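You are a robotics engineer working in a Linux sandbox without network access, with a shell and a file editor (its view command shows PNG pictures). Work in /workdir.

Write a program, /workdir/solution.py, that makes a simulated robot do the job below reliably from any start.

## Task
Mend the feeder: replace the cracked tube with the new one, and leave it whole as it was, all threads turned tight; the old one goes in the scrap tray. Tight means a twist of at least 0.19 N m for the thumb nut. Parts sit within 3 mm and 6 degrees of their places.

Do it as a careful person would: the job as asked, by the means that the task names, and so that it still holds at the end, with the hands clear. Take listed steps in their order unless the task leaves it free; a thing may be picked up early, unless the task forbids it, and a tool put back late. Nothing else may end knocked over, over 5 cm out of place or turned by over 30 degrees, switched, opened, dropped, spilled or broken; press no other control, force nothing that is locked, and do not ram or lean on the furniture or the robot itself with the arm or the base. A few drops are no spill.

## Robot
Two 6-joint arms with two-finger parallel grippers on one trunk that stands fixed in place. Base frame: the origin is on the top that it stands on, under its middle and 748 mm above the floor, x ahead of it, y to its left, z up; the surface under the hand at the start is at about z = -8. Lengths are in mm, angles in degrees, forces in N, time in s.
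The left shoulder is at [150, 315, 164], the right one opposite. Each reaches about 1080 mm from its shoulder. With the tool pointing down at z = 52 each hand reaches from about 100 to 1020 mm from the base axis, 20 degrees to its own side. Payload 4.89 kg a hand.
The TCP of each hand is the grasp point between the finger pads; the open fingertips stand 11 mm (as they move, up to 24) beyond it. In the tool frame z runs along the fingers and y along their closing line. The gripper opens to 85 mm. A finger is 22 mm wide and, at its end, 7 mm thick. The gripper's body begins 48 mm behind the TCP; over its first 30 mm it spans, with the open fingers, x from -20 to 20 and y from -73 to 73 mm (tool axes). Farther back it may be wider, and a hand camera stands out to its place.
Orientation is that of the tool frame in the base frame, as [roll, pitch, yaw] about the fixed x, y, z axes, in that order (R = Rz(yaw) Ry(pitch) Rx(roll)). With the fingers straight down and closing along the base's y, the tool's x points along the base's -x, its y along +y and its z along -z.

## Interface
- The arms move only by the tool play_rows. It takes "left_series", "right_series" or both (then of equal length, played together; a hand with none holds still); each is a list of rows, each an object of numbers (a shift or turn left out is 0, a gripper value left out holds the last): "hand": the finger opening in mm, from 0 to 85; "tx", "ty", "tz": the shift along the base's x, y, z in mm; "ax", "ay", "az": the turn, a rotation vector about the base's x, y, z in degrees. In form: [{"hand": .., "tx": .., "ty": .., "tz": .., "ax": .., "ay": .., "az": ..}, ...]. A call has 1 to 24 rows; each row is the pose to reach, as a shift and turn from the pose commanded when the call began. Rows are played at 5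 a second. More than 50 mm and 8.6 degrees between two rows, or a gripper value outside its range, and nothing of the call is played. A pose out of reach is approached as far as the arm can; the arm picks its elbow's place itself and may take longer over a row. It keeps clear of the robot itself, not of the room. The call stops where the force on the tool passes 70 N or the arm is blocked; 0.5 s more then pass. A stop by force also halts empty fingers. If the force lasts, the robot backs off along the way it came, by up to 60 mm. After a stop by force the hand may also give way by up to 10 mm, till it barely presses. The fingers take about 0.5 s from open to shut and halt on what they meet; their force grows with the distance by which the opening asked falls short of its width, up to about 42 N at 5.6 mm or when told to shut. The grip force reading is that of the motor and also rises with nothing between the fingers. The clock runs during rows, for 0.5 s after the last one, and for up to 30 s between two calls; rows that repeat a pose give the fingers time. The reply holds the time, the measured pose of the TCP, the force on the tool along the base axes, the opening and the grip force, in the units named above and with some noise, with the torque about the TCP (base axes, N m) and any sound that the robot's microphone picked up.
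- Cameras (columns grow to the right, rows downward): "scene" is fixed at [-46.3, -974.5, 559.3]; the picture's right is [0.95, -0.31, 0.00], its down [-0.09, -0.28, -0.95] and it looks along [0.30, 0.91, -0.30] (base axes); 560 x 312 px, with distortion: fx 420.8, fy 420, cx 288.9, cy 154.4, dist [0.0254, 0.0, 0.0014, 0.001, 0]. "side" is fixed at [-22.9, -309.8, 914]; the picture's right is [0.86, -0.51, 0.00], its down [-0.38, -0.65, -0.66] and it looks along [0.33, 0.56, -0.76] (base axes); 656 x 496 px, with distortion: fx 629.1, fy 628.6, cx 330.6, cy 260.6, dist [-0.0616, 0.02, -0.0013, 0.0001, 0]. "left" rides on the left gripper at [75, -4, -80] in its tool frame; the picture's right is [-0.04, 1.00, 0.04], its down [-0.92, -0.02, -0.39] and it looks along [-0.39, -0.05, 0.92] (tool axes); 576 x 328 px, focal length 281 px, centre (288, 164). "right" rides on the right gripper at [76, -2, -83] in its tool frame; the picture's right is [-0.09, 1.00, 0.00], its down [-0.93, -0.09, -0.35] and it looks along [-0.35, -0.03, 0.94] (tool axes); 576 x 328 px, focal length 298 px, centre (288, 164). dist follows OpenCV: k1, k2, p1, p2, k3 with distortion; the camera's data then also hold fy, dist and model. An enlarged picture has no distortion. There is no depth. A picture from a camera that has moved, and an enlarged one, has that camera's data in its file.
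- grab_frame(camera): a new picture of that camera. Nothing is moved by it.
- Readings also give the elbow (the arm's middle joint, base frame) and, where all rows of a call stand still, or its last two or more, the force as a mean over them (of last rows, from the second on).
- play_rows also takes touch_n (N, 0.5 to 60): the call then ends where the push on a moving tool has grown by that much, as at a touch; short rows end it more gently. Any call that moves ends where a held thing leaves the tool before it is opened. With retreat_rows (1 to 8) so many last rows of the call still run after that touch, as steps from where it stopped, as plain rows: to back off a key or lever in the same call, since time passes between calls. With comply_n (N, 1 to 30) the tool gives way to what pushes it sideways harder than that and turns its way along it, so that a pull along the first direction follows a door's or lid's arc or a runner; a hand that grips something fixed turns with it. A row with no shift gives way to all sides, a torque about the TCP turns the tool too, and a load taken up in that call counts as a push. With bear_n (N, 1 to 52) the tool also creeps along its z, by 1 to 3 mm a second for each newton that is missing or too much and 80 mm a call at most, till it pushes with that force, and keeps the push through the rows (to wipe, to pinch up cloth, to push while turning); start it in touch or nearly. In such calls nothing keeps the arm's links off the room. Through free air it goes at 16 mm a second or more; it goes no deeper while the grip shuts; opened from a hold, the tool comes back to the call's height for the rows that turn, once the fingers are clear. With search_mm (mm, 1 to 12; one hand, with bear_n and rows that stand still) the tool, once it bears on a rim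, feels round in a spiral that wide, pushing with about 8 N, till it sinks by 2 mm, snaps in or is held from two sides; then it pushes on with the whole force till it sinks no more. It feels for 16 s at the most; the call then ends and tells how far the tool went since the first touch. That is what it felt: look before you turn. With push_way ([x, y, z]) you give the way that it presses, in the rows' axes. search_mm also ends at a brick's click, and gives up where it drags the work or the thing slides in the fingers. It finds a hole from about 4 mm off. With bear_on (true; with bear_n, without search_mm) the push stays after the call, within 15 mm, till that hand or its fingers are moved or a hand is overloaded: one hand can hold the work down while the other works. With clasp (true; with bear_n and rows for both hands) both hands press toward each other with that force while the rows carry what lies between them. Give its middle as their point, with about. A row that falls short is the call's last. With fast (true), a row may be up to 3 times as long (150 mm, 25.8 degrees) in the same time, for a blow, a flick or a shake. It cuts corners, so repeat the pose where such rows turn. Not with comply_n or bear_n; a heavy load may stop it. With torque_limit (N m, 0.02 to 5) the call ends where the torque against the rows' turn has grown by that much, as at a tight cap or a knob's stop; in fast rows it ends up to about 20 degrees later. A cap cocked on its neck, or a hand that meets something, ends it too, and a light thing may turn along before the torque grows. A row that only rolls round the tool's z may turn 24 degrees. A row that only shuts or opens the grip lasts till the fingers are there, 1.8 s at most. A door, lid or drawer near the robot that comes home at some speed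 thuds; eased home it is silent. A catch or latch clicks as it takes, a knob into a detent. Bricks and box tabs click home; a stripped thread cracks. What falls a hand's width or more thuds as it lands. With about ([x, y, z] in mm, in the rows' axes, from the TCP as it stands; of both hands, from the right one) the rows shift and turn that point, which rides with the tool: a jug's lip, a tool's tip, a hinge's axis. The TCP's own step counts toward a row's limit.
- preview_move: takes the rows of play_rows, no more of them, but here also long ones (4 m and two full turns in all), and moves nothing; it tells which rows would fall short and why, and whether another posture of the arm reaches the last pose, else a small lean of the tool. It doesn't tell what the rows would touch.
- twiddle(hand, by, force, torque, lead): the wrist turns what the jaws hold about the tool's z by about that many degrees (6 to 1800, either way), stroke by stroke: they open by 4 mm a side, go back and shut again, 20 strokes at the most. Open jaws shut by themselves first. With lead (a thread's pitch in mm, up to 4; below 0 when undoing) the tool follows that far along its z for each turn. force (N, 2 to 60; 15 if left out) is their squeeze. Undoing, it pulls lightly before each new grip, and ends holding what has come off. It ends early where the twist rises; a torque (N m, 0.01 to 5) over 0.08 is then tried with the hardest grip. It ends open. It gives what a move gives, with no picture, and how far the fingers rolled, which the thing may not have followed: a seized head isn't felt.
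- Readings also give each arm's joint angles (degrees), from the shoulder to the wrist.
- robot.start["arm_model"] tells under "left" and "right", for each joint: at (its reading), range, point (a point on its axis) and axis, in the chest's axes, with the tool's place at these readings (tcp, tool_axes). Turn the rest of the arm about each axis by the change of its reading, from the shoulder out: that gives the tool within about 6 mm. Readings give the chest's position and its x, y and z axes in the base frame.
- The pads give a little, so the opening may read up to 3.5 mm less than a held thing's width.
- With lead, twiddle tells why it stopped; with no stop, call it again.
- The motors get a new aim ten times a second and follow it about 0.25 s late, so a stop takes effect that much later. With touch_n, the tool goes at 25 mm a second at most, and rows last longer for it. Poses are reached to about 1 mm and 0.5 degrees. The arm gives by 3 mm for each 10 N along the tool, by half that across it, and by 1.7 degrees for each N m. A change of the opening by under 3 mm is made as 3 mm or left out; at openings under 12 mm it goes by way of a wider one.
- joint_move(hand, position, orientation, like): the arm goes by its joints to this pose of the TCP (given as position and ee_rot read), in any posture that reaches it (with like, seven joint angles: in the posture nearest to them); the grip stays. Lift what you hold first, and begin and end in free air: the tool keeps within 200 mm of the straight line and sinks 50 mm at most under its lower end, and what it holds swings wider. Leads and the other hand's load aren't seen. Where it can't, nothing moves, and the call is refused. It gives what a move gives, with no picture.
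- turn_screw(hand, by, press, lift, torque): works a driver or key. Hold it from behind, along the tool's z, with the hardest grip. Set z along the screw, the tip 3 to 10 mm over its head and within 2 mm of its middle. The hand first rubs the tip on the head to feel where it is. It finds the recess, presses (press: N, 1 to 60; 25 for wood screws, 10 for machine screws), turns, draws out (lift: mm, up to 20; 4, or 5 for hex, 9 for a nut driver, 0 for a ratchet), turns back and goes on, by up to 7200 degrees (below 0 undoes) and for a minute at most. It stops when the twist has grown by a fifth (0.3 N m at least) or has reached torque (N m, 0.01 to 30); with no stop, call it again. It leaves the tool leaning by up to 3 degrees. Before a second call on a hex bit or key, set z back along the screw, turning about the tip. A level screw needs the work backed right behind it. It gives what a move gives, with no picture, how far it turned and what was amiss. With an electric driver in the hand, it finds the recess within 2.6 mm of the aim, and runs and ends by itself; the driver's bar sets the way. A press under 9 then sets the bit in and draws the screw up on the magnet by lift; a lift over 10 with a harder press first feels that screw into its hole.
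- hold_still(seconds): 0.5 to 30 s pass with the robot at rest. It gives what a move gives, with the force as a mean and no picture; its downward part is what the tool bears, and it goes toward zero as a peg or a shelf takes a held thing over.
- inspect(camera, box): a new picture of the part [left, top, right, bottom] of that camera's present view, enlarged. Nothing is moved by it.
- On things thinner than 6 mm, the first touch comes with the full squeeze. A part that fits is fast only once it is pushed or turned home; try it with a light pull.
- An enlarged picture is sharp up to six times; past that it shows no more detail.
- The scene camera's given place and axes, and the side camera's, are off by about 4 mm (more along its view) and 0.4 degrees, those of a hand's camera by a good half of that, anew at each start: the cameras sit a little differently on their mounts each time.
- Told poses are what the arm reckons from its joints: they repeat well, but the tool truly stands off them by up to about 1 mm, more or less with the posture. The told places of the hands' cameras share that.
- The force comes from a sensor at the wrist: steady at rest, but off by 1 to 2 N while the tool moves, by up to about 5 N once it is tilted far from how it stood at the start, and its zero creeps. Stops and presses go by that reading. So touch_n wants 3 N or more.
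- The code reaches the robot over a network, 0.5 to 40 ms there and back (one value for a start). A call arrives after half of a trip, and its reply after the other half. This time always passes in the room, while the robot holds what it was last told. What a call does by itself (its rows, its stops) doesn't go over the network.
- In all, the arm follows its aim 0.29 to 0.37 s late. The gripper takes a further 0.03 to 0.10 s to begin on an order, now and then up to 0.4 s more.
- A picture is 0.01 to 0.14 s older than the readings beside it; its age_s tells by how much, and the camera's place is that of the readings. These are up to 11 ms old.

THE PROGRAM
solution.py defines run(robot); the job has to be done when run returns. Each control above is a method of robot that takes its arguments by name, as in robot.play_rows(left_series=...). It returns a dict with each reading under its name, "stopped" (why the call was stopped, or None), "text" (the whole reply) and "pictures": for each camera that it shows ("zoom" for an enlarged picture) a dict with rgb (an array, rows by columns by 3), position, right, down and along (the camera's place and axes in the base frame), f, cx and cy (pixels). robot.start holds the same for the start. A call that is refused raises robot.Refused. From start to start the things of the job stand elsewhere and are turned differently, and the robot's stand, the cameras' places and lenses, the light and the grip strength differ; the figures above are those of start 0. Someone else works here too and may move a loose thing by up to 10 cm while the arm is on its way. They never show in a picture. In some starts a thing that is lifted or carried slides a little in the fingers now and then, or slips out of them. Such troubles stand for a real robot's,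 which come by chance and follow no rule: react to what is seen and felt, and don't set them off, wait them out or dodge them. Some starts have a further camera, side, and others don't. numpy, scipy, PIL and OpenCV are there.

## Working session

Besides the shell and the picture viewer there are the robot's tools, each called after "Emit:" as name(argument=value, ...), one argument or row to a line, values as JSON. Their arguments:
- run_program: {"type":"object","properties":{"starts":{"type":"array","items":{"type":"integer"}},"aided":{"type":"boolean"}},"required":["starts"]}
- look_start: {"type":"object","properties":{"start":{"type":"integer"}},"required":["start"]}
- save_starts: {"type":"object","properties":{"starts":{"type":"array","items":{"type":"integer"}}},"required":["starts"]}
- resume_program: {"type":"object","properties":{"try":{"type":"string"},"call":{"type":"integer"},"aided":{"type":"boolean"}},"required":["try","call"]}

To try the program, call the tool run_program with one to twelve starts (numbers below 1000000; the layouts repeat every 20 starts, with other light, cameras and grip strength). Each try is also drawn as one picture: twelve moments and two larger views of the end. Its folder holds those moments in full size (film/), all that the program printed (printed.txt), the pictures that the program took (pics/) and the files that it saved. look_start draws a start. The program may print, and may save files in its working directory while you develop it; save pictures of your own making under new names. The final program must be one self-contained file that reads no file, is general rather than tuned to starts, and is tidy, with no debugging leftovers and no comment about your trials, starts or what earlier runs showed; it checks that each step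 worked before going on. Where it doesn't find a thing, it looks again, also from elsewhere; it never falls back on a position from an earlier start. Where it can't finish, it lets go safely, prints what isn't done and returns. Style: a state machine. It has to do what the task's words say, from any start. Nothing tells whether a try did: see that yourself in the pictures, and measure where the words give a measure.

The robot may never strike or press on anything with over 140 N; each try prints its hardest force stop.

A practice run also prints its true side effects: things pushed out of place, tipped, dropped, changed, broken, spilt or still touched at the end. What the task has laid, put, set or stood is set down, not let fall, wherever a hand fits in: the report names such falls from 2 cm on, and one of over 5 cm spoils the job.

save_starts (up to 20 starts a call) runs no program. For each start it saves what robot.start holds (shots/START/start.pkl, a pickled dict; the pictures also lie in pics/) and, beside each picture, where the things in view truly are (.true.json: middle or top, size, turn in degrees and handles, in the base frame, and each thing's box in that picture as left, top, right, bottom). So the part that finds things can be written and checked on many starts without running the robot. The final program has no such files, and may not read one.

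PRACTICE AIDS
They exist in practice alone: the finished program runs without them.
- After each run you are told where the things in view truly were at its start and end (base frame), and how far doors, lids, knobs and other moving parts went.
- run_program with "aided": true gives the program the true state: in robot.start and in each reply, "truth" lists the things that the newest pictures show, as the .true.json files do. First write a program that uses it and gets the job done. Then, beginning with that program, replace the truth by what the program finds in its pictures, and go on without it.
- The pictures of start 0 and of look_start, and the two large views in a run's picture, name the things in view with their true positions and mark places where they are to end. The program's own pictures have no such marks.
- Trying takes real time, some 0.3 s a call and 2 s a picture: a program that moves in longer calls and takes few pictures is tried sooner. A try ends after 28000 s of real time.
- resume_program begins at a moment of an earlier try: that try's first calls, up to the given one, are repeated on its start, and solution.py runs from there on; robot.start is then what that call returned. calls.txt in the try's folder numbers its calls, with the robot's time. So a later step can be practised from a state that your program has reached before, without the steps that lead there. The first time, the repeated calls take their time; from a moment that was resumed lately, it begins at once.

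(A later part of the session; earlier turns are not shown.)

```bash
cd /workdir/dev; cat src/a_head.py src/b_shapes.py src/f_plan.py
```

```text
"""Mend the bird feeder: take it apart, swap the cracked tube and build it up again.

Things are found by fitting their outlines to the edges in the hand cameras' pictures.
A tool pose is (x, y, z, yaw, tilt): the fingers close along a level line, yaw is the heading
of the hand and tilt is how far the fingers lean from straight down toward that heading.
Lengths are in mm, angles in degrees, forces in N and torques in N m.
"""
from collections import Counter
from dataclasses import dataclass, replace
from functools import cached_property, lru_cache
from itertools import product

import cv2
import numpy as np
from scipy.sparse.csgraph import dijkstra
from scipy.spatial.transform import Rotation

AXES = np.eye(3)
LEVEL, UP = AXES[:2], AXES[2]


class Trouble(Exception):
    """A step did not work out."""


# ------------------------------------------------------------------ geometry

def unit(v):
    return v / np.maximum(np.linalg.norm(v, axis=-1, keepdims=True), 1e-9)


def wrap(angle, period=360.0):
    return (angle + period / 2) % period - period / 2


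def heading(yaw):
    a = np.radians(yaw)
    return np.stack([np.cos(a), np.sin(a), np.zeros_like(a)], -1)


def bearing(v):
    return np.degrees(np.arctan2(v[..., 1], v[..., 0]))


def turn(vector):
    """The matrix of a rotation vector."""
    return cv2.Rodrigues(np.radians(np.asarray(vector, float)))[0]


def level_distance(a, b):
    return np.linalg.norm(np.asarray(a)[..., :2] - np.asarray(b)[..., :2], axis=-1)


def grid(*ranges):
    return np.stack(np.meshgrid(*ranges, indexing="ij"), -1).reshape(-1, len(ranges)).astype(float)


def span(half, step):
    n = int(half // step)
    return np.arange(-n, n + 1) * step


def tool_axes(pose):
    """The tool's x, y and z axes as columns, for one pose or an array of them."""
    ahead = heading(pose[..., 3])
    tilt = np.radians(pose[..., 4])[..., None]
    x = -ahead * np.cos(tilt) - UP * np.sin(tilt)
    z = ahead * np.sin(tilt) - UP * np.cos(tilt)
    return np.stack([x, heading(pose[..., 3] + 90), z], -1)


def raised(pose, height):
    return pose + [0, 0, height, 0, 0]


def at_height(pose, z):
    return raised(pose, z - pose[2])


def fingertip(gap):
    """How far the fingertips stand beyond the TCP at this opening."""
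    return np.sqrt(57.15 ** 2 - (gap / 2 - 5.5) ** 2) - 32.9


# -------------------------------------------------------------------- shapes

@dataclass(frozen=True)
class Shape:
    """A thing at scale 1, measured along its axis from its foot."""
    radius: float       # the room that it takes
    height: float
    walls: tuple = ()   # cone frusta (lower radius, lower z, upper radius, upper z)
    panes: tuple = ()   # the same, but clear
    rims: tuple = ()    # circular edges (radius, z)
    bars: tuple = ()    # level rods along its x (from, to, radius, z)
    lines: tuple = ()   # straight edges (from, to)
    hoops: tuple = ()   # further bulk to keep off (inner radius, outer radius, lower z, upper z)
    tint: str = ""
    clarity: float = 1.0  # how distinct its edges are in pictures
    period: int = 0     # the turn after which it looks the same; 0 if it is round
    leans: tuple = (0,)  # the leans of its axis at which it can come to rest
    reversible: bool = False  # whether it is the same upside down
    eye: float = 0.0    # height of the middle of an eye on its top
    seat: float = 0.0   # height of its foot over the table in the whole feeder
    width: float = 0.0  # diameter where it is gripped
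    grip: float = 0.0   # height of the fingers' lowest point in that grip
    tilt: float = 0.0   # lean of the tool that keeps the palm off the rod


def tube_shape(height, seat, grip, clear):
    side = ((23, 0, 23, height),)
    return Shape(23.6, height, walls=() if clear else side, panes=side if clear else (),
                 rims=((23, 0), (23, height)), clarity=0.8 if clear else 1.0, leans=(0, 90), reversible=True,
                 seat=seat, width=46.6, grip=grip, tilt=45)


def loop(*corners):
    return tuple(zip(corners, corners[1:] + corners[:1]))


def square(half, z):
    return loop((half, half, z), (-half, half, z), (-half, -half, z), (half, -half, z))


def knob(x, radius, z):
    return loop(*((x, radius * y, z + radius * up) for y, up, _ in heading(np.arange(0, 360, 36.0))))


SHAPES = {
    "dish": Shape(72.5, 170.5, walls=((71, 0, 71, 5), (25.5, 5, 25.5, 16), (2.9, 21, 2.9, 169.3)),
                  rims=((72, 20.7), (68.1, 20.7), (25.5, 16)), hoops=((68, 72.5, 0, 21),), tint="green"),
    "cracked tube": tube_shape(56.2, seat=16.3, grip=25, clear=False),
    "new tube": tube_shape(56.2, seat=16.3, grip=25, clear=True),
    "collar": Shape(60, 20.4, walls=((19.9, 0, 19.9, 5.5), (25.8, 5.5, 25.8, 14.9), (19.9, 14.9, 19.9, 20.4)),
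                    rims=((19.7, 0.3), (25.8, 5.5), (25.8, 14.9), (16.4, 20.4)),
                    bars=((27, 58, 2.7, 10.1), (-58, -27, 2.7, 10.1)),
                    lines=knob(59.3, 4, 10.1) + knob(-59.3, 4, 10.1),
                    tint="green", period=180, leans=(0, 90), reversible=True,
                    seat=66.6, width=51.6, grip=3, tilt=45),
    "short tube": tube_shape(39.2, seat=81.5, grip=12, clear=True),
    "ring": Shape(26, 13, walls=((19.9, 0, 19.9, 5.6), (25.9, 5.6, 25.9, 13)),
                  rims=((25.9, 5.6), (25.9, 13), (16.4, 13), (7, 13), (19.7, 0), (16.4, 0), (7, 0)),
                  leans=(0, 90, 180), seat=115.2, width=51.6, grip=3.5),
    "roof": Shape(52, 38.9, walls=((52, 0, 52, 2.1), (52, 2.1, 11.9, 21.5), (11.9, 21.5, 11.9, 38.4)),
                  rims=((52, 0.2), (52, 2.1), (11.9, 21.5), (11.8, 38.3), (3.3, 38.8)),
                  tint="green", leans=(0, 137), seat=120.8, width=23.8, grip=24),
    "nut": Shape(12, 28, walls=((12, 0, 12, 14),), rims=((11.95, 0), (11.95, 14)),
                 hoops=((0, 8, 14, 28),), leans=(0, 90), eye=21, seat=159.7, width=24, grip=3.5),
    "tray": Shape(80, 27, lines=square(61, 27) + square(57, 27),
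                  hoops=((0, 66, 0, 4), (50, 66, 0, 32)), tint="dark", clarity=0.85, period=90),
    "leaflet": Shape(210, 262, tint="pale",
                     lines=loop((0, 207, 2), (0, -207, 2), (147, -207, 262), (147, 207, 262))),
}
FOUND_ORDER = ("dish", "cracked tube", "collar", "short tube", "ring", "roof", "nut")
MENDED_ORDER = ("dish", "new tube", "collar", "short tube", "ring", "roof", "nut")


@lru_cache(maxsize=None)
def piled(names):
    """The shape of these parts of the feeder, each at its seat."""
    parts = [SHAPES[name] for name in names]
    heights = {"walls": (0, 1, 0, 1), "panes": (0, 1, 0, 1), "rims": (0, 1),
               "bars": (0, 0, 0, 1), "hoops": (0, 0, 1, 1)}
    fields = {field: tuple(tuple(np.add(item, np.multiply(where, part.seat)))
                           for part in parts for item in getattr(part, field))
              for field, where in heights.items()}
    return Shape(SHAPES["dish"].radius, max((part.seat + part.height for part in parts), default=0),
                 tint="green", **fields)


@dataclass(frozen=True, eq=False)
class Body:
    """A thing with its foot's place, its axes (as columns) and its scale."""
    name: str
    at: np.ndarray
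    axes: np.ndarray
    scale: float
    parts: tuple = ()   # what the feeder consists of at present

    @property
    def shape(self):
        return piled(self.parts) if self.name == "feeder" else SHAPES[self.name]

    @property
    def yaw(self):
        return bearing(self.axes[:, 0])

    @property
    def middle(self):
        return self.point(self.shape.height / 2)

    @property
    def lean(self):
        return np.degrees(np.arccos(np.clip(self.axes[2, 2], -1, 1)))

    @property
    def bottom(self):
        """The height of its lowest point."""
        return min(self.point(z)[2] - r * self.scale * np.sin(np.radians(self.lean)) for r, z in self.shape.rims)

    def point(self, z):
        return self.at + self.axes[:, 2] * z * self.scale

    def place(self, local):
        return self.at + self.scale * local @ self.axes.T

    def local(self, points):
        return (points - self.at) @ self.axes / self.scale

    def seat_of(self, name):
        """A part as it stands at its seat in this feeder."""
        return Body(name, self.point(SHAPES[name].seat), self.axes, self.scale)

    def moved(self, shift=(0, 0, 0), rotation=(0, 0, 0)):
        """The body shifted, and turned about its middle."""
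        spin = turn(rotation)
        return replace(self, at=self.middle + spin @ (self.at - self.middle) + shift,
                       axes=spin @ self.axes)

    def squared(self):
        """The same body, counted the right way up if it is reversible, and plumb if it nearly is."""
        body = self.moved(rotation=180 * self.axes[:, 0]) if self.shape.reversible and self.lean > 90 else self
        if 7 < body.lean < 173:
            return body
        return body.moved(rotation=np.degrees(np.cross(body.axes[:, 2], UP * np.sign(body.axes[2, 2]))))

    def seen_from(self, origin, axes):
        """The body in the frame that has this origin and these axes."""
        return replace(self, at=(self.at - origin) @ axes, axes=axes.T @ self.axes)

    def riding_on(self, origin, axes):
        return replace(self, at=origin + axes @ self.at, axes=axes @ self.axes)

    def hull(self, margin=0.0):
        """Points round it, with a margin."""
        ring = (self.shape.radius + margin) * heading(np.arange(0, 360, 30.0))
        return self.place(np.r_[ring - margin / 2 * UP, ring + (self.shape.height + margin / 2) * UP])

    def balls(self):
        """Small balls (x, y, z, radius) over its outermost edges."""
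        local = [(r - 3) * heading(np.arange(0, 360, 30.0)) + np.clip(z, 3, self.shape.height - 3) * UP
                 for wall in self.shape.walls + self.shape.panes for r, z in (wall[:2], wall[2:])]
        local += [np.linspace((x0, 0, z), (x1, 0, z), 4) for x0, x1, _, z in self.shape.bars]
        points = self.place(np.concatenate(local))
        return np.c_[points, np.full(len(points), 4.0)]

    def distance(self, points):
        x, y, z = np.moveaxis(self.local(points), -1, 0)
        if self.name == "leaflet":
            beyond = np.array([0.49 * z - 0.87 * x, np.abs(y) - 210, z - self.shape.height])
            return self.scale * np.linalg.norm(np.maximum(beyond, 0), axis=0) - 8
        r = np.maximum(np.abs(x), np.abs(y)) if self.name == "tray" else np.hypot(x, y)
        hoops = [(0, max(r0, r1), z0, z1) for r0, z0, r1, z1 in self.shape.walls + self.shape.panes]
        hoops += self.shape.hoops
        gaps = [np.hypot(r - np.clip(r, r0, r1), z - np.clip(z, z0, z1)) for r0, r1, z0, z1 in hoops]
        gaps += [np.hypot(x - np.clip(x, x0, x1), np.hypot(y, z - z0)) - r0 - 1.5
                 for x0, x1, r0, z0 in self.shape.bars]
        return self.scale * np.min(gaps, 0)

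    def outline(self, eye, step):
        """Points and tangents, in its own frame, of the edges that it shows to an eye."""
        eye = self.local(eye)
        pieces = [line(np.array(a), np.array(b), step) for a, b in self.shape.lines]
        for r, z in self.shape.rims:
            angles = np.linspace(0, 360, int(np.clip(2 * np.pi * r / step, 10, 96)), endpoint=False)
            pieces.append((r * heading(angles) + z * UP, heading(angles + 90)))
        for r0, z0, r1, z1 in self.shape.walls + self.shape.panes:
            cosine = (r0 + (r1 - r0) * (eye[2] - z0) / (z1 - z0)) / max(np.hypot(*eye[:2]), 1e-6)
            if abs(cosine) < 1 and z1 - z0 > 6:
                for side in (-1, 1):
                    out = heading(bearing(eye) + side * np.degrees(np.arccos(cosine)))
                    pieces.append(line(r0 * out + z0 * UP, r1 * out + z1 * UP, step))
        for x0, x1, r, z in self.shape.bars:
            out = r * unit(np.cross([1, 0, 0], eye - z * UP))
            pieces += [line(side * out + [x0, 0, z], side * out + [x1, 0, z], step) for side in (-1, 1)]
        return [np.concatenate(column) for column in zip(*pieces)]

    def hides(self, points, eye):
        hidden = np.zeros(len(points), bool)
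        start = self.local(points)
        ray = self.local(eye) - start
        for r0, z0, r1, z1 in self.shape.walls:
            hidden |= crosses_frustum(start, ray, r0 - 0.4, z0 + 0.2, r1 - 0.4, z1 - 0.2)
        for x0, x1, r, z in self.shape.bars:
            hidden |= crosses_frustum((start - z * UP)[:, ::-1], ray[:, ::-1], r - 0.4, x0, r - 0.4, x1)
        return hidden


def standing(name, place, yaw, scale, parts=()):
    return Body(name, np.array(place, float), turn([0, 0, yaw]), scale, parts)


def resting(name, table, scale, leans):
    """The ways in which a part can rest on the table, with its middle over the origin."""
    shape, ways = SHAPES[name], []
    for lean in leans:
        for yaw in np.arange(0, 360, 20) if lean % 180 else span(shape.period / 2, 10):
            part = standing(name, (0, 0, 0), 0, scale).moved(rotation=(lean, 0, 0)).moved(rotation=yaw * UP)
            ways.append(part.moved((table - part.bottom) * UP))
    return ways


def line(a, b, step):
    n = int(np.clip(np.linalg.norm(b - a) / step, 2, 40))
    return a + np.outer((np.arange(n) + 0.5) / n, b - a), np.tile(unit(b - a), (n, 1))


def crosses_frustum(start, ray, r0, z0, r1, z1):
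    """Which of the segments start .. start + ray pass through a frustum on the z axis."""
    rise = np.where(np.abs(ray[:, 2]) < 1e-6, 1e-6, ray[:, 2])
    first, last = np.clip(np.sort([(z0 - start[:, 2]) / rise, (z1 - start[:, 2]) / rise], 0), 0, 1)
    slope = (r1 - r0) / (z1 - z0)
    radius, growth = r0 + slope * (start[:, 2] - z0), slope * rise
    a = (ray[:, :2] ** 2).sum(1) - growth ** 2
    b = (ray[:, :2] * start[:, :2]).sum(1) - radius * growth
    c = (start[:, :2] ** 2).sum(1) - radius ** 2
    t = np.array([first, last, np.clip(-b / np.maximum(a, 1e-9), first, last)])
    return (last > first) & ((a * t * t + 2 * b * t + c).min(0) < 0)


# ------------------------------------------------------------------ planning

MARGINS = (12.0, 4.0, 0.0)  # the room that a plan should leave, and what will do failing that
STAND_OFF = 70.0
YAWS, TILTS = np.arange(0, 360, 10.0), span(45, 15)
TILT_LIMITS = (-60.0, 48.0)  # beyond these the hand or its camera would meet the table


def backed_off(poses, rise=STAND_OFF):
    """Poses drawn back along the fingers until they have risen by so much."""
    along = tool_axes(poses)[..., 2]
    poses = poses.copy()
    poses[..., :3] -= along * rise / np.maximum(-along[..., 2:], 0.7)
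    return poses


def poses_holding(points, place, yaws, tilts):
    """Tool poses that bring points of the tool frame to a place."""
    poses = np.zeros((len(yaws), 5))
    poses[:, 3], poses[:, 4] = yaws, tilts
    poses[:, :3] = place - (tool_axes(poses) @ np.asarray(points, float)[..., None])[..., 0]
    return poses


def upright_tilts(part, grips):
    """For grips on a part, the tilts at which it would be upright."""
    axis = part.axes[:, 2] @ tool_axes(grips)
    return np.degrees(np.arctan2(-axis[:, 0], -axis[:, 2]))


def standing_poses(part, grips, place, spin=0.0):
    """For grips on a part, the poses that stand it at a place, turned by spin and as upright as can be."""
    feet = np.einsum("ni,nij->nj", part.at - grips[:, :3], tool_axes(grips))
    tilts = upright_tilts(part, grips)
    poses = poses_holding(feet, place, grips[:, 3] + spin, np.clip(tilts, *TILT_LIMITS))
    poses[:, 2] += grip_width(part) / 2 * np.abs(np.sin(np.radians(tilts - poses[:, 4])))
    return poses


def grip_width(part):
    return part.shape.width * part.scale


def opening(part):
    return min(grip_width(part) + 22, 85)


def grip_poses(part, any_tilt=False):
    """Tool poses that grip a part across its axis, with the fingertips off what it rests on."""
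    tip, shape = fingertip(grip_width(part)), part.shape
    if part.lean > 1:
        sides = YAWS[::3] if part.lean > 179 else bearing(part.axes[:, 2]) + np.array([0, 180])
        yaws, tilts = grid(sides, TILTS).T
        poses = poses_holding((0, 0, tip - 11), part.point(max(shape.grip, 15)), yaws, tilts)
    else:
        sides = part.yaw + grid((0, 180), span(50, 10)).sum(1) if shape.bars else YAWS
        yaws, tilts = grid(sides, TILTS if any_tilt else [shape.tilt]).T
        poses = poses_holding(grid(11 * np.tan(np.radians(tilts)), [0], [tip]), part.point(shape.grip), yaws, tilts)
    tilts = np.radians(poses[:, 4])
    poses[:, 2] = np.maximum(poses[:, 2], part.bottom + 2 + tip * np.cos(tilts) + 11 * np.abs(np.sin(tilts)))
    return poses


@dataclass
class Transfer:
    """How a part is to be moved: by which grip, where to and at what yaw of the tool."""
    grip: np.ndarray
    place: np.ndarray
    yaw: float


class Room:
    """What is known to stand on the table, and the room that it leaves to the arms."""

    def __init__(self, arms):
        self.arms = arms
        self.things = {}
        self.table = 0.0
        self.depth = 400.0  # beyond this x, other things may stand beside the leaflet
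        self.failed_grips, self.failed_spots = [], []

    def others(self, *names):
        return [thing for name, thing in self.things.items() if name not in names]

    def gaps(self, balls, skip=()):
        """The gap between each ball and the nearest thing, the table or the wall."""
        centres, radii = balls[..., :3], balls[..., 3]
        behind, beside, _ = np.moveaxis(self.things["leaflet"].local(centres), -1, 0)
        gaps = [thing.distance(centres) for thing in self.others(*skip)]
        gaps.append(np.where(radii > 15, centres[..., 2] - self.table + 4, np.inf))
        gaps.append(np.max([self.depth - centres[..., 0], 240 - np.abs(beside), centres[..., 2] - 200], 0))
        return np.min(gaps + [180 - behind], 0) - radii

    def clearance(self, arm, poses, gap, held=None, skip=()):
        """The free room round an arm at each pose; at a thing in skip, the fingers need less."""
        (near, middle, far), _, _, slack = arm.posture(poses)
        balls = np.concatenate([gripper_balls(gap)] + ([held.balls()] if held else []))
        closeness = np.where(np.linalg.norm(balls[:, ::2], axis=1) < 80, 2.5, 1.0) if skip else 1.0
        hand, links = carried(balls, poses), np.concatenate([near[:, 3:], middle, far], 1)
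        other = next(other for other in self.arms if other is not arm)
        fixed = np.concatenate([MAST, other.balls(other.park)])[None]
        return np.min([(self.gaps(hand, skip) * closeness).min(1), self.gaps(links, skip).min(1) - 8,
                       3 * slack + 8, ball_gap(np.concatenate([links, hand], 1), fixed) - 12,
                       ball_gap(np.concatenate([far[:, 4:], hand], 1), near) - 12], 0)

    def room_to_handle(self, arm, part, poses, margin):
        """The least room on the ways to and from grips on a part, which is lifted over the rod."""
        top = self.things["feeder"].point(SHAPES["dish"].height)[2] + 60
        lift = np.maximum(top - poses[:, 2:3], STAND_OFF) * [0, 0, 1, 0, 0]
        room = np.full(len(poses), 25.0)
        for stage in (poses, backed_off(poses), poses + lift, backed_off(poses, STAND_OFF / 2), poses + lift / 2):
            left = room >= margin
            if left.any():
                room[left] = np.minimum(room[left], self.clearance(arm, stage[left], opening(part), skip=[part.name]))
        return np.where(room >= margin, room, -np.inf)

    def transfer(self, arm, part, grips, goals, margin):
        """The best way to bring a part to one of the goals (cost, place, spin), or None."""
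        grips = arm.unwound(grips)
        grip_costs = 0.05 * np.abs(grips[:, 3] - arm.pose[3]) - self.room_to_handle(arm, part, grips, margin)
        tilts = upright_tilts(part, grips)
        grip_costs += np.abs(tilts - np.clip(tilts, *TILT_LIMITS))
        for failed in self.failed_grips:
            grip_costs += 60 * (np.abs(grips - failed).max(1) < 25)
        grips, grip_costs = grips[np.isfinite(grip_costs)], grip_costs[np.isfinite(grip_costs)]
        options = []
        for cost, place, spin in goals if len(grips) else ():
            ends = arm.unwound(standing_poses(part, grips, place, spin))
            costs = cost + grip_costs + 0.2 * np.abs(ends - grips)[:, 3] - self.room_to_handle(arm, part, ends, margin)
            best = costs.argmin()
            if np.isfinite(costs[best]):
                options.append((costs[best], Transfer(grips[best], place, ends[best, 3])))
            if len(options) == 16:
                break
        return min(options, key=lambda option: option[0], default=(0, None))[1]

    def route(self, arm, goal, gap, held=None):
        """The corners of the quickest free way to a goal, through a net of poses to pass by."""
        ends = np.array([arm.pose, goal])
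        top = ends[:, 2].max()
        over = [at_height(end, z) for end, z in product(ends, (top, top + 40, top + 100, 340, 460))]
        scattered = np.random.default_rng(0).uniform((150, -350, 130, -180, 0), (450, 350, 560, 180, 45), (60, 5))
        at_ends = self.clearance(arm, ends, gap, held) - 1
        for needed, growth in ((15, 0.15), (min(4, *at_ends), 0)):

            def free(poses):
                away = np.linalg.norm(poses[:, None] - ends, axis=2)
                return self.clearance(arm, poses, gap, held) >= np.minimum((at_ends + growth * away).min(1), needed)

            net = np.r_[over, arm.unwound(scattered)]
            net = np.r_[ends, net[free(net)]]
            steps = net[:, None] - net
            times = 0.5 + np.linalg.norm(steps[..., :3], axis=2) / 200 + np.linalg.norm(steps[..., 3:], axis=2) / 60
            checked = set()
            while len(checked) < 250:
                way, before = [1], dijkstra(times, indices=0, return_predecessors=True)[1]
                while way[0] > 0:
                    way.insert(0, before[way[0]])
                if way[0] < 0:
                    break
                leg = next((leg for leg in zip(way, way[1:]) if leg not in checked), None)
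                if not leg:
                    return net[way[1:]]
                checked.add(leg)
                if not free(between(*net[list(leg)], 15, 5)).all():
                    times[leg] = np.inf
        raise Trouble(f"no free way was found for the {arm.side} arm")

    def ground(self, spot):
        """The height of what a thing at a spot lies on: the dish, the tray or the table."""
        below = spot * [1, 1, 0] + (self.table + 2) * UP
        return self.table + 4.5 * any(self.things[name].distance(below) <= 0 for name in ("feeder", "tray"))

    def bareness(self, spots, skip, height=4.0):
        """How far each spot is from the nearest thing or the robot's feet, at a height over the table."""
        spots = spots * [1, 1, 0] + (self.table + height) * UP
        return np.min([thing.distance(spots) for thing in self.others(*skip)]
                      + [np.abs(spots - arm.base)[:, :2].max(1) - 105 for arm in self.arms]
                      + [level_distance(spots, MAST[0]) - MAST[0, 3]], 0)

    def free_spots(self, part):
        """Places on the bare table where a part can be put by, with their costs, the best first."""
        feet = [self.things["leaflet"].place(np.array([0, y, 0])) for y in (-200, 200)]
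        feet += [arm.base for arm in self.arms] + [thing.at for thing in self.others(part.name)]
        table = cv2.convexHull(np.float32(feet)[:, :2].copy())
        spots = grid(np.arange(110, self.depth, 25), span(400, 25), [self.table])
        spots = spots[[cv2.pointPolygonTest(table, tuple(spot[:2]), True) > 30 for spot in spots]]
        room = self.bareness(spots, [part.name]) - part.shape.radius * part.scale
        costs = 0.2 * np.abs(level_distance(spots, self.things["feeder"].at) - 140) - np.minimum(room, 30)
        for failed in self.failed_spots:
            costs += 100 * (level_distance(spots, failed) < 70)
        return [(costs[index], spots[index]) for index in np.argsort(costs) if room[index] > 12]
```

```bash
cd /workdir/dev; cat src/h_job.py | head -330
```

```text
# ------------------------------------------------------------- state machine

THREAD_PITCH = 1.0
THREAD_START = 166.6  # height of the nut's foot where it meets the thread, at scale 1
SNUG, LOOSE, BARELY_TIGHT, TIGHT, MOST_TWIST = 0.08, 0.13, 0.22, 0.27, 0.36
PRESS, HARD_PRESS = 5.0, 9.0  # on the nut, to keep the feeder from turning along
PECKS = [np.zeros(3)] + sorted(level_shifts(5.3, 1.3), key=lambda shift: np.hypot(shift[0] / 1.8, shift[1]))[:27]
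STATIONS = ((-90, 0, 290), (-45, 40, 150), (45, 40, 150), (90, 0, 290))  # yaw, tilt and height by the feeder
MOST_STEPS, MOST_TROUBLES, MOST_REPEATS = 400, 16, 4


class Job:
    """Each state is a method that does one step, checks it and returns the next state."""

    def __init__(self, robot):
        self.robot = robot
        self.arms = [Arm(robot, side) for side in ("right", "left")]
        self.room = Room(self.arms)
        self.things = self.room.things
        self.scout = Scout(self.room)
        self.arm = None          # the arm at work; the other one is parked
        self.name = None         # the part that is being handled
        self.errand = None       # the state that delivers it
        self.plan = None
        self.held = None         # the part in the tool frame, while it is in the fingers
        self.lost = set()        # the things that have to be found again
        self.handled = set()     # the parts that have been gripped so far
        self.tight = False
        self.reviewed = False    # whether nothing was handled since the last look over the table

    def run(self):
        state, troubles = self.start, []
        for _ in range(MOST_STEPS):
            try:
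                state = state()
            except (Trouble, self.robot.Refused) as trouble:
                print(f"{state.__name__}: {trouble}")
                troubles.append((self.name, str(trouble)))
                hopeless = len(troubles) >= MOST_TROUBLES or troubles.count(troubles[-1]) >= MOST_REPEATS
                state = self.give_up if hopeless else self.recover
            if not state:
                return
        self.give_up()

    # States that look and decide.

    def start(self):
        """Raise both hands to where their cameras see the whole table."""
        for arm in self.arms:
            arm.move(at_height(arm.pose, max(arm.pose[2], 430)) - [25, 0, 0, 0, 0])
        self.scout.man_lookouts()
        self.things.clear()
        self.scout.discover()
        self.arm = min(self.arms, key=lambda arm: level_distance(arm.base, self.feeder.at))
        return self.choose

    def review(self):
        """Check from above that all things are where they should be, and find those that are not."""
        rod = self.feeder.at
        self.look_from_above()
        self.lost.discard("feeder")
        self.scout.follow_feeder(filter(self.belongs_on_top, self.lost))
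        self.scout.align_cameras()
        for thing in self.room.others("feeder", "leaflet"):
            if thing.name not in self.lost and not self.scout.in_place(thing.name):
                self.lost.add(thing.name)
        for name in sorted(self.lost):
            if level_distance(self.things[name].middle, rod) > 45 or not self.found_on_rod(name):
                self.look_from_above()
                self.scout.find_again(name)
            self.lost.remove(name)
        self.reviewed = True
        return self.choose

    def choose(self):
        """Decide which part goes where next, and plan how."""
        if self.lost:
            return self.review
        self.attach()
        self.name, self.errand = self.next_errand()
        if not self.errand:
            return None if self.reviewed else self.review
        if self.name in self.feeder.parts:
            self.detach()
        if not self.make_plan():
            self.errand = self.put_aside
            self.room.failed_spots.append(self.part.at)
            if not self.make_plan():
                raise Trouble(f"neither arm has room to move the {self.name}")
        return self.calibrate if not self.arm.calibrated else self.aim if self.errand == self.mount else self.pick

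    def calibrate(self):
        """Look at the feeder from several sides to learn how the hand's camera really sits."""
        self.attach()
        self.withdraw()
        arm, feeder = self.arm, self.feeder
        views = [self.scout.view(arm, feeder.hull(15)), *self.circle_feeder(STATIONS)]
        _, feeder = best_match(views, [feeder], grid(span(8, 2), span(8, 2), span(12, 2)), 2)
        feeder, (mount,) = register(views, [0] * len(views), feeder, (10, 8, 6, 4, 2.5, 1.5))
        if min(support([view], feeder) for view in views) < 0.5:
            raise Trouble("the pictures of the feeder do not agree")
        if "collar" not in self.handled:
            rest = replace(feeder, parts=tuple(name for name in feeder.parts if name != "collar"))
            feeder = max((feeder.moved(rotation=spin * UP) for spin in span(90, 1.5)),
                         key=lambda turned: support(views, turned.seat_of("collar"), [rest]))
        arm.mount, arm.calibrated = mount, True
        self.things.update({name: thing.moved((feeder.at[2] - self.room.table) * UP)
                            for name, thing in self.things.items()})
        self.things.update({name: replace(thing, scale=feeder.scale)
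                            for name, thing in self.things.items() if thing.shape.width})
        self.things["feeder"], self.room.table = feeder, feeder.at[2]
        return self.choose

    def aim(self):
        """With the hand still empty, see the rod from where the next part will come."""
        plan = self.plan
        pose = standing_poses(self.part, plan.grip[None], plan.place, plan.yaw - plan.grip[3])[0]
        self.scout.travel(self.arm, backed_off(pose), opening(self.part))
        self.inspect_feeder()
        self.attach()
        return self.pick if self.belongs_on_top(self.name) else self.choose

    # States that move a part.

    def pick(self):
        """Look at the part from close by, then grip it."""
        arm, planned = self.arm, self.plan.grip
        seated = self.seated(self.part)
        turning = self.name == "nut" and self.on_rod(self.part)
        if turning:
            way = 1 if self.errand == self.screw else -1
            planned[3] += way * arm.roll_left(planned, way)
        self.scout.travel(arm, backed_off(planned), opening(self.part))
        for reach in (12, 40):
            view = self.scout.view(arm, self.part.hull(reach + 10))
            sureness, part = sight(view, self.part, self.room.others(self.name), reach)
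            if sureness > SURE:
                break
        else:
            self.lost.add(self.name)
            raise Trouble(f"the {self.name} is not where it was")
        self.things[self.name] = part
        if seated:
            self.centre_feeder(part)
        grips = arm.unwound(grip_poses(part, any_tilt=True))
        grip = grips[np.abs(grips - planned)[:, 3:].sum(1).argmin()]
        grip[3] = planned[3] if turning else grip[3]
        if np.abs(grip - planned).max() > 10:
            return self.choose
        self.reach_for(grip)
        following = (self.lift if not turning else self.screw if self.errand == self.screw
                     else self.loosen if seated else self.unscrew)
        self.take_hold(part, HARD_GRIP if following == self.loosen else GRIP)
        return following

    def lift(self):
        """Raise the part off the rod or the table."""
        arm = self.arm
        start = arm.pose
        if arm.feel(raised(start, 8), 4, 10):
            arm.move(start)
            self.release()
            raise Trouble(f"the {self.name} is stuck")
        top = self.rod_top + 16 if self.on_rod(self.part) else self.room.table + 33
        arm.move(raised(arm.pose, max(top - self.part.bottom, 0)), 12)
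        return self.errand

    def put_aside(self):
        self.carry_over(self.plan.place + STAND_OFF * UP)
        self.set_down(self.plan.place)
        return self.choose

    def scrap(self):
        self.carry_over(self.plan.place + STAND_OFF * UP)
        self.confirm("tray")
        self.set_down(self.plan.place)
        return self.choose

    def mount(self):
        """Lower the part over the rod; where it catches, try a little aside or as the rod pushes it."""
        arm, seat = self.arm, self.feeder.seat_of(self.name).at
        if self.name == "nut":
            self.plan.yaw += arm.roll_left(np.r_[seat + 40 * UP, self.plan.yaw, 0], 1)
        self.carry_over(np.r_[seat[:2], self.rod_top + 18])
        self.confirm("feeder")
        entry = seat[2] + 6 if "tube" in self.name else self.rod_top
        home = self.feeder.point(THREAD_START)[2] if self.name == "nut" else seat[2]
        arm.zero()
        for peck in PECKS:
            self.gauge()
            spot = seat + turn(arm.pose[3] * UP) @ peck
            arm.feel(self.pose_for(np.r_[spot[:2], min(entry + 8, self.part.at[2])]))
            push = arm.load * [1, 1, 0]
            if self.part.at[2] < entry and np.linalg.norm(push) > 2.5:
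                arm.bear()
                arm.nudge(0.7 * unit(push))
                spot = seat = np.r_[self.part.at[:2], seat[2]]
            if arm.feel(self.pose_for(spot - 6 * UP), 3) and -3.5 < self.part.at[2] - home < 2.5:
                return self.screw if self.name == "nut" else self.leave_mounted
            arm.move(raised(arm.pose, 7))
        raise Trouble(f"the {self.name} does not go down to its seat")

    def leave_mounted(self):
        """Let the part go and see how it sits."""
        self.release()
        self.things[self.name] = self.feeder.seat_of(self.name)
        self.attach()
        self.inspect_feeder()
        return self.turn_true if 2.5 < abs(self.skew(self.part)) < 15 else self.choose

    def turn_true(self):
        """Grip the mounted part again as it was held, and turn it to the yaw that it had at first."""
        self.reach_for(backed_off(self.arm.pose, -STAND_OFF))
        self.take_hold(self.part)
        self.arm.roll(self.skew(self.part), self.part.at)
        return self.leave_mounted

    # States that turn the nut.

    def loosen(self):
        """Undo the nut by short strokes until it turns freely."""
        arm, twists = self.arm, []
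        while len(twists) < 3 or np.abs(twists[-3:]).max() > LOOSE:
            if len(twists) == 30:
                raise Trouble("the nut does not come loose")
            if self.slid_down_nut:
                self.regrip(-1, HARD_GRIP)
            arm.bear(HARD_PRESS)
            twists.append(self.turn_nut(6))
            if len(twists) > 12:
                arm.calibrated = False  # the feeder may have turned along
        return self.unscrew

    def unscrew(self):
        """Run the loose nut off the thread."""
        arm = self.arm
        for _ in range(16):
            if not self.threaded():
                return self.lift
            if arm.roll_left(arm.pose, 1) < 90:
                self.regrip(-1)
            self.turn_nut(arm.roll_left(arm.pose, 1))
        raise Trouble("the nut does not come off")

    def screw(self):
        """Run the nut down until it is snug: by whole strokes at first, by short ones near the roof."""
        arm, misses = self.arm, 0
        seat = self.feeder.seat_of("nut").at
        for _ in range(200):
            room, near = arm.roll_left(arm.pose, -1), self.part.at[2] < seat[2] + 2.5
            if room > 70:
                arm.bear(PRESS)
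                twist = self.turn_nut(-20) if near else self.turn_nut(-room, torque_limit=2 * SNUG)
                if twist > SNUG:
                    return self.tighten
            elif self.threaded():
                self.regrip(1)
            elif misses < 2:
                misses += 1
                self.turn_nut(arm.roll_left(arm.pose, 1))
            else:
                raise Trouble("the nut does not take the thread")
        raise Trouble("the nut does not run down")

    def tighten(self):
        """Turn the snug nut tight; a scant twist is tried again with a new grip and a new zero."""
        for press, wanted, next_grip in ((PRESS, TIGHT, HARD_GRIP), *[(HARD_PRESS, BARELY_TIGHT, GRIP)] * 2):
            twist = self.wind_up(press)
            if twist >= wanted:
                self.release()
                self.centre_feeder(self.part)
                self.tight = self.seated(self.part)
                return self.choose
            self.regrip(1, next_grip)
            if twist < LOOSE:
                return self.screw
        raise Trouble("the nut does not get tight")

    # States after a trouble.

    def recover(self):
        """Free the hand, then look the table over."""
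        if not self.arm:
            return self.start
        if self.plan:
            self.room.failed_grips.append(self.plan.grip)
        self.free_hand()
        return self.review

    def give_up(self):
        """Leave the hands empty and clear, and tell what is not done."""
        for step in (self.free_hand, self.lower_in_place, self.withdraw) if self.arm else ():
            try:
                step()
            except (Trouble, self.robot.Refused) as trouble:
                print(f"{step.__name__}: {trouble}")
        parts = self.feeder.parts if "feeder" in self.things else FOUND_ORDER
        undone = [f"the {name} is not mounted" for name in MENDED_ORDER if name not in parts]
        undone += ["the cracked tube is not in the tray"] * (not self.scrapped or "cracked tube" in self.lost)
        undone += ["the nut has not been tightened"] * (not self.tight)
        print("Not done:", "; ".join(undone or ["the last check"]))

    # What the states share.

    @property
    def feeder(self):
        return self.things["feeder"]

    @property
    def part(self):
        return self.held.riding_on(self.arm.tcp, self.arm.axes) if self.held else self.things[self.name]

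    @property
    def rod_top(self):
        return self.feeder.point(SHAPES["dish"].height)[2]

    @property
    def slid_down_nut(self):
        """Whether the pads have crept so far down the nut that they are about to touch the roof."""
        return self.part.at[2] < self.feeder.seat_of("nut").at[2] - 2.5

    @property
    def scrapped(self):
        tray, tube = self.things.get("tray"), self.things.get("cracked tube")
        return bool(tray and tube and np.abs(tray.local(tube.middle)[:2]).max() < 42)

    def withdraw(self):
        if not self.arm.stands_at(self.arm.lookout):
            self.scout.travel(self.arm, self.arm.lookout, 85)
```

```bash
cd /workdir/dev; cat src/h_job.py | tail -n +331
```

```text
    def look_from_above(self):
        self.withdraw()
        self.scout.man_lookouts()

    def employ(self, arm):
        """Make this the arm at work, and park the other."""
        if arm is not self.arm:
            self.withdraw()
        for other in self.arms:
            if other is not arm and not other.stands_at(other.park):
                other.move(other.park)
        if arm.stands_at(arm.park):
            arm.move(arm.lookout)
        self.arm, self.reviewed = arm, False

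    def on_rod(self, part):
        return part.lean < 20 and level_distance(part.middle, self.feeder.at) < 20

    def next_errand(self):
        parts = self.feeder.parts
        for part in self.room.others("feeder", "leaflet", "tray", "cracked tube"):
            if part.lean > 1 or part.at[2] > self.room.table + 2:
                return part.name, self.put_aside
        if "cracked tube" in parts[:-1]:
            return parts[-1], self.put_aside
        if not self.scrapped:
            return "cracked tube", self.scrap
        if parts != MENDED_ORDER:
            return MENDED_ORDER[len(parts)], self.mount
        return "nut", None if self.tight else self.screw

    def make_plan(self):
        """Plan the errand and employ an arm for it; tells whether there is room."""
        grips = grip_poses(self.part, any_tilt=self.errand != self.mount and not self.on_rod(self.part))
        goals = self.goals()
        for margin, arm in product(MARGINS, sorted(self.arms, key=lambda arm: arm is not self.arm)):
            self.plan = self.room.transfer(arm, self.part, grips, goals, margin)
            if self.plan:
                self.employ(arm)
                return True
        return False

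    def goals(self):
        """Where the part may go, as (cost, place, spin), the best first."""
        part = self.part
        if self.errand == self.put_aside:
            spots = self.room.free_spots(part)
            return sorted(((cost, spot, spin) for (cost, spot), spin in product(spots, (0, 45, -45, 90, -90, 180))),
                          key=lambda goal: goal[0] + 0.4 * abs(goal[2]))
        if self.errand == self.scrap:
            return [(0, self.things["tray"].at + 4 * UP, spin) for spin in range(0, 360, 30)]
        return [(40 * bool(spin), self.feeder.seat_of(self.name).at, self.feeder.yaw - part.yaw + spin)
                for spin in range(0, 360, part.shape.period or 30)]

    def belongs_on_top(self, name):
        parts = self.feeder.parts + (name,)
        return parts in (FOUND_ORDER[:len(parts)], MENDED_ORDER[:len(parts)])

    def attach(self):
        """Count a loose part that stands at its seat to the feeder."""
        for part in self.room.others():
            if self.belongs_on_top(part.name) and self.seated(part):
                self.things["feeder"] = replace(self.feeder, parts=self.feeder.parts + (part.name,))
                del self.things[part.name]

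    def detach(self):
        """Count the feeder's top part as a loose one."""
        *below, top = self.feeder.parts
        self.things[top] = self.feeder.seat_of(top)
        self.things["feeder"] = replace(self.feeder, parts=tuple(below))

    def centre_feeder(self, part):
        """Take the rod to be where this part of the feeder is."""
        self.things["feeder"] = replace(self.feeder, at=np.r_[part.at[:2], self.room.table])

    def skew(self, part):
        """The turn that would bring a part to its yaw in the feeder."""
        return wrap(self.feeder.yaw - part.yaw, part.shape.period) if part.shape.period else 0.0

    def seated(self, part):
        """Whether a part sits at its place in the feeder."""
        off = part.middle - self.feeder.seat_of(part.name).middle
        return np.hypot(*off[:2]) < 4 and abs(off[2]) < 4.5 and part.lean < 6 and abs(self.skew(part)) < 4.5

    def circle_feeder(self, stations):
        """Pictures of the feeder, each from as near to its station as there is room."""
        arm, feeder = self.arm, self.feeder
        for yaw, tilt, height in stations:
            yaws = bearing(feeder.at - arm.base) + yaw + np.array(sorted(span(90, 10), key=abs))
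            poses = arm.unwound(backed_off(poses_holding(np.zeros(3), feeder.point(60), yaws, tilt),
                                           (height - 60) * feeder.scale))
            for pose in poses[self.room.clearance(arm, poses, 85) > 15][:1]:
                self.scout.travel(arm, pose, 85)
                yield self.scout.view(arm, replace(feeder, parts=FOUND_ORDER).hull(10))

    def found_on_rod(self, name):
        """See from two sides whether a lost part is on the rod."""
        if not self.belongs_on_top(name):
            return False
        self.employ(self.arm)
        views = [self.scout.view(self.arm, self.feeder.hull(15)), *self.circle_feeder(STATIONS[1:3])][-2:]
        seat = self.feeder.seat_of(name).at
        ways = [way.moved(seat * [1, 1, 0]) for way in resting(name, seat[2], self.feeder.scale, (0, 15))]
        sureness, part = likeliest(views, ways, grid(span(14, 2), span(14, 2), range(0, 10, 2)), [self.feeder])
        if sureness < SURE or part.bottom < seat[2] - 5:
            return False
        self.things[name] = part
        return True

    def confirm(self, name):
        """Check that the thing below the held part has not been moved."""
        thing = self.things[name]
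        view = self.scout.view(self.arm, thing.hull(10))
        in_view = len(view.edges_of(thing, [self.part])[0]) > 25
        if in_view and sight(view, thing, [self.part], 6)[0] < 0.42:
            self.lost.add(name)
            raise Trouble(f"the {name} is not where it was")

    def inspect_feeder(self):
        """Measure where the rod stands, and how the top part sits on it."""
        feeder = self.feeder
        view = self.scout.view(self.arm, feeder.hull(4))
        sureness, feeder = sight(view, feeder, self.room.others("feeder"))
        if sureness < 0.45:
            self.lost.add("feeder")
            raise Trouble("the feeder is not where it was")
        dish = refine([view], feeder.seat_of("dish"), 2 * LEVEL, others=[replace(feeder, parts=feeder.parts[1:])])
        self.centre_feeder(dish)
        name = feeder.parts[-1]
        if name != "dish":
            self.detach()
            self.things[name] = sight_on_rod(view, self.feeder, name)[1].squared()

    def reach_for(self, grip):
        if self.arm.feel(grip):
            raise Trouble(f"the hand met something on its way to the {self.name}")

    def take_hold(self, part, force=GRIP):
        arm = self.arm
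        if not arm.grip(grip_width(part), force):
            arm.set_gap(opening(part))
            raise Trouble(f"the fingers did not close on the {self.name}")
        self.things.pop(self.name)
        self.handled.add(self.name)
        self.held = part.seen_from(arm.tcp, arm.axes)
        self.held = self.held.moved(self.held.middle * [0, -1, 0])

    def gauge(self):
        arm, part = self.arm, self.part
        self.held = in_fingers(self.scout.view(arm, part.hull(14)), part).seen_from(arm.tcp, arm.axes)

    def pose_for(self, place, yaw=None):
        """The tool pose that stands the held part upright at a place."""
        spin = self.skew(self.part) * (self.errand == self.mount) if yaw is None else yaw - self.arm.pose[3]
        return standing_poses(self.part, self.arm.pose[None], place, spin)[0]

    def carry_over(self, place):
        self.scout.travel(self.arm, self.pose_for(place, self.plan.yaw), held=self.held)

    def set_down(self, place):
        self.gauge()
        self.arm.move(self.pose_for(place + STAND_OFF * UP))
        touched = self.arm.feel(self.pose_for(place - 15 * UP))
        part = self.part
        if not touched or part.bottom > place[2] + 15:
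            self.room.failed_spots.append(place)
            raise Trouble(f"the {self.name} did not come down on a bare place")
        self.release()
        self.things[self.name] = standing(self.name, np.r_[part.at[:2], place[2]], part.yaw, part.scale)
        if part.lean > 10:
            self.lost.add(self.name)

    def let_go(self, gap):
        if self.name == "nut" and self.on_rod(self.part):
            self.arm.bear(0)
        self.things[self.name], self.held = self.part, None
        self.arm.set_gap(gap)

    def release(self):
        self.let_go(opening(self.part))
        self.arm.move(backed_off(self.arm.pose), 20)

    def free_hand(self):
        """Put down what the fingers hold, or note that it is gone, and get clear of the things."""
        arm = self.arm
        if self.held and not arm.least_gap:
            self.lost.add(self.name)
            self.things[self.name], self.held = self.part.moved((self.room.table - self.part.bottom) * UP), None
        elif self.held and self.name == "nut" and self.on_rod(self.part) and self.threaded():
            self.release()
        elif self.held:
            self.errand = self.put_aside
            self.lift()
            plan = self.room.transfer(arm, self.part, arm.pose[None], self.goals(), 0)
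            if not plan:
                raise Trouble(f"there is no place to put the {self.name} down")
            self.plan = plan
            self.put_aside()
        if arm.tcp[2] < self.rod_top + 40:
            arm.move(backed_off(arm.pose), 15)

    def lower_in_place(self):
        if self.held and self.arm.feel(at_height(self.arm.pose, self.room.table)):
            self.release()

    def turn_nut(self, angle, **limit):
        """Returns the twist that the turn met, counted toward tight."""
        stopped = self.arm.roll(angle, self.part.at, THREAD_PITCH, **limit)
        if stopped and not limit:
            raise Trouble(f"turning the nut was stopped: {stopped}")
        return limit["torque_limit"] if stopped else self.arm.twist

    def wind_up(self, press):
        """Turn the nut on by small steps. Returns the most twist that lasted over two of them."""
        arm, twists = self.arm, [self.arm.twist]
        while True:
            if arm.load[2] < press - 4:
                arm.bear(press)
            twists.append(self.turn_nut(-3 if max(twists) < 0.2 else -2))
            lasting = np.minimum(twists[1:], twists[:-1])
            tight = lasting >= BARELY_TIGHT
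            spent = len(twists) > 20 or arm.roll_left(arm.pose, -1) < 3 or self.slid_down_nut
            if spent or tight[:-5].any() or (tight.any() and twists[-1] >= MOST_TWIST):
                return lasting.max()

    def regrip(self, way, force=GRIP):
        """Let the nut go, roll the wrist to the end of its range and grip again."""
        arm = self.arm
        self.let_go(grip_width(self.part) + 12)
        height = max(self.part.at[2], self.feeder.seat_of("nut").at[2])
        nut = self.things["nut"] = replace(self.part, at=np.r_[self.part.at[:2], height], axes=AXES)
        arm.roll(way * arm.roll_left(arm.pose, way), arm.tcp)
        arm.move(np.r_[grip_poses(nut)[0, :3], arm.pose[3], 0])
        self.take_hold(nut, force)

    def threaded(self):
        """Pull lightly on the nut: while it is on the thread, it does not come along."""
        arm = self.arm
        arm.bear(0)
        height = arm.tcp[2]
        arm.nudge(3.5 * UP)
        fast = arm.tcp[2] < height + 1.5 or arm.load[2] < -3
        arm.nudge(-3.5 * UP)
        return fast


def run(robot):
    Job(robot).run()
```

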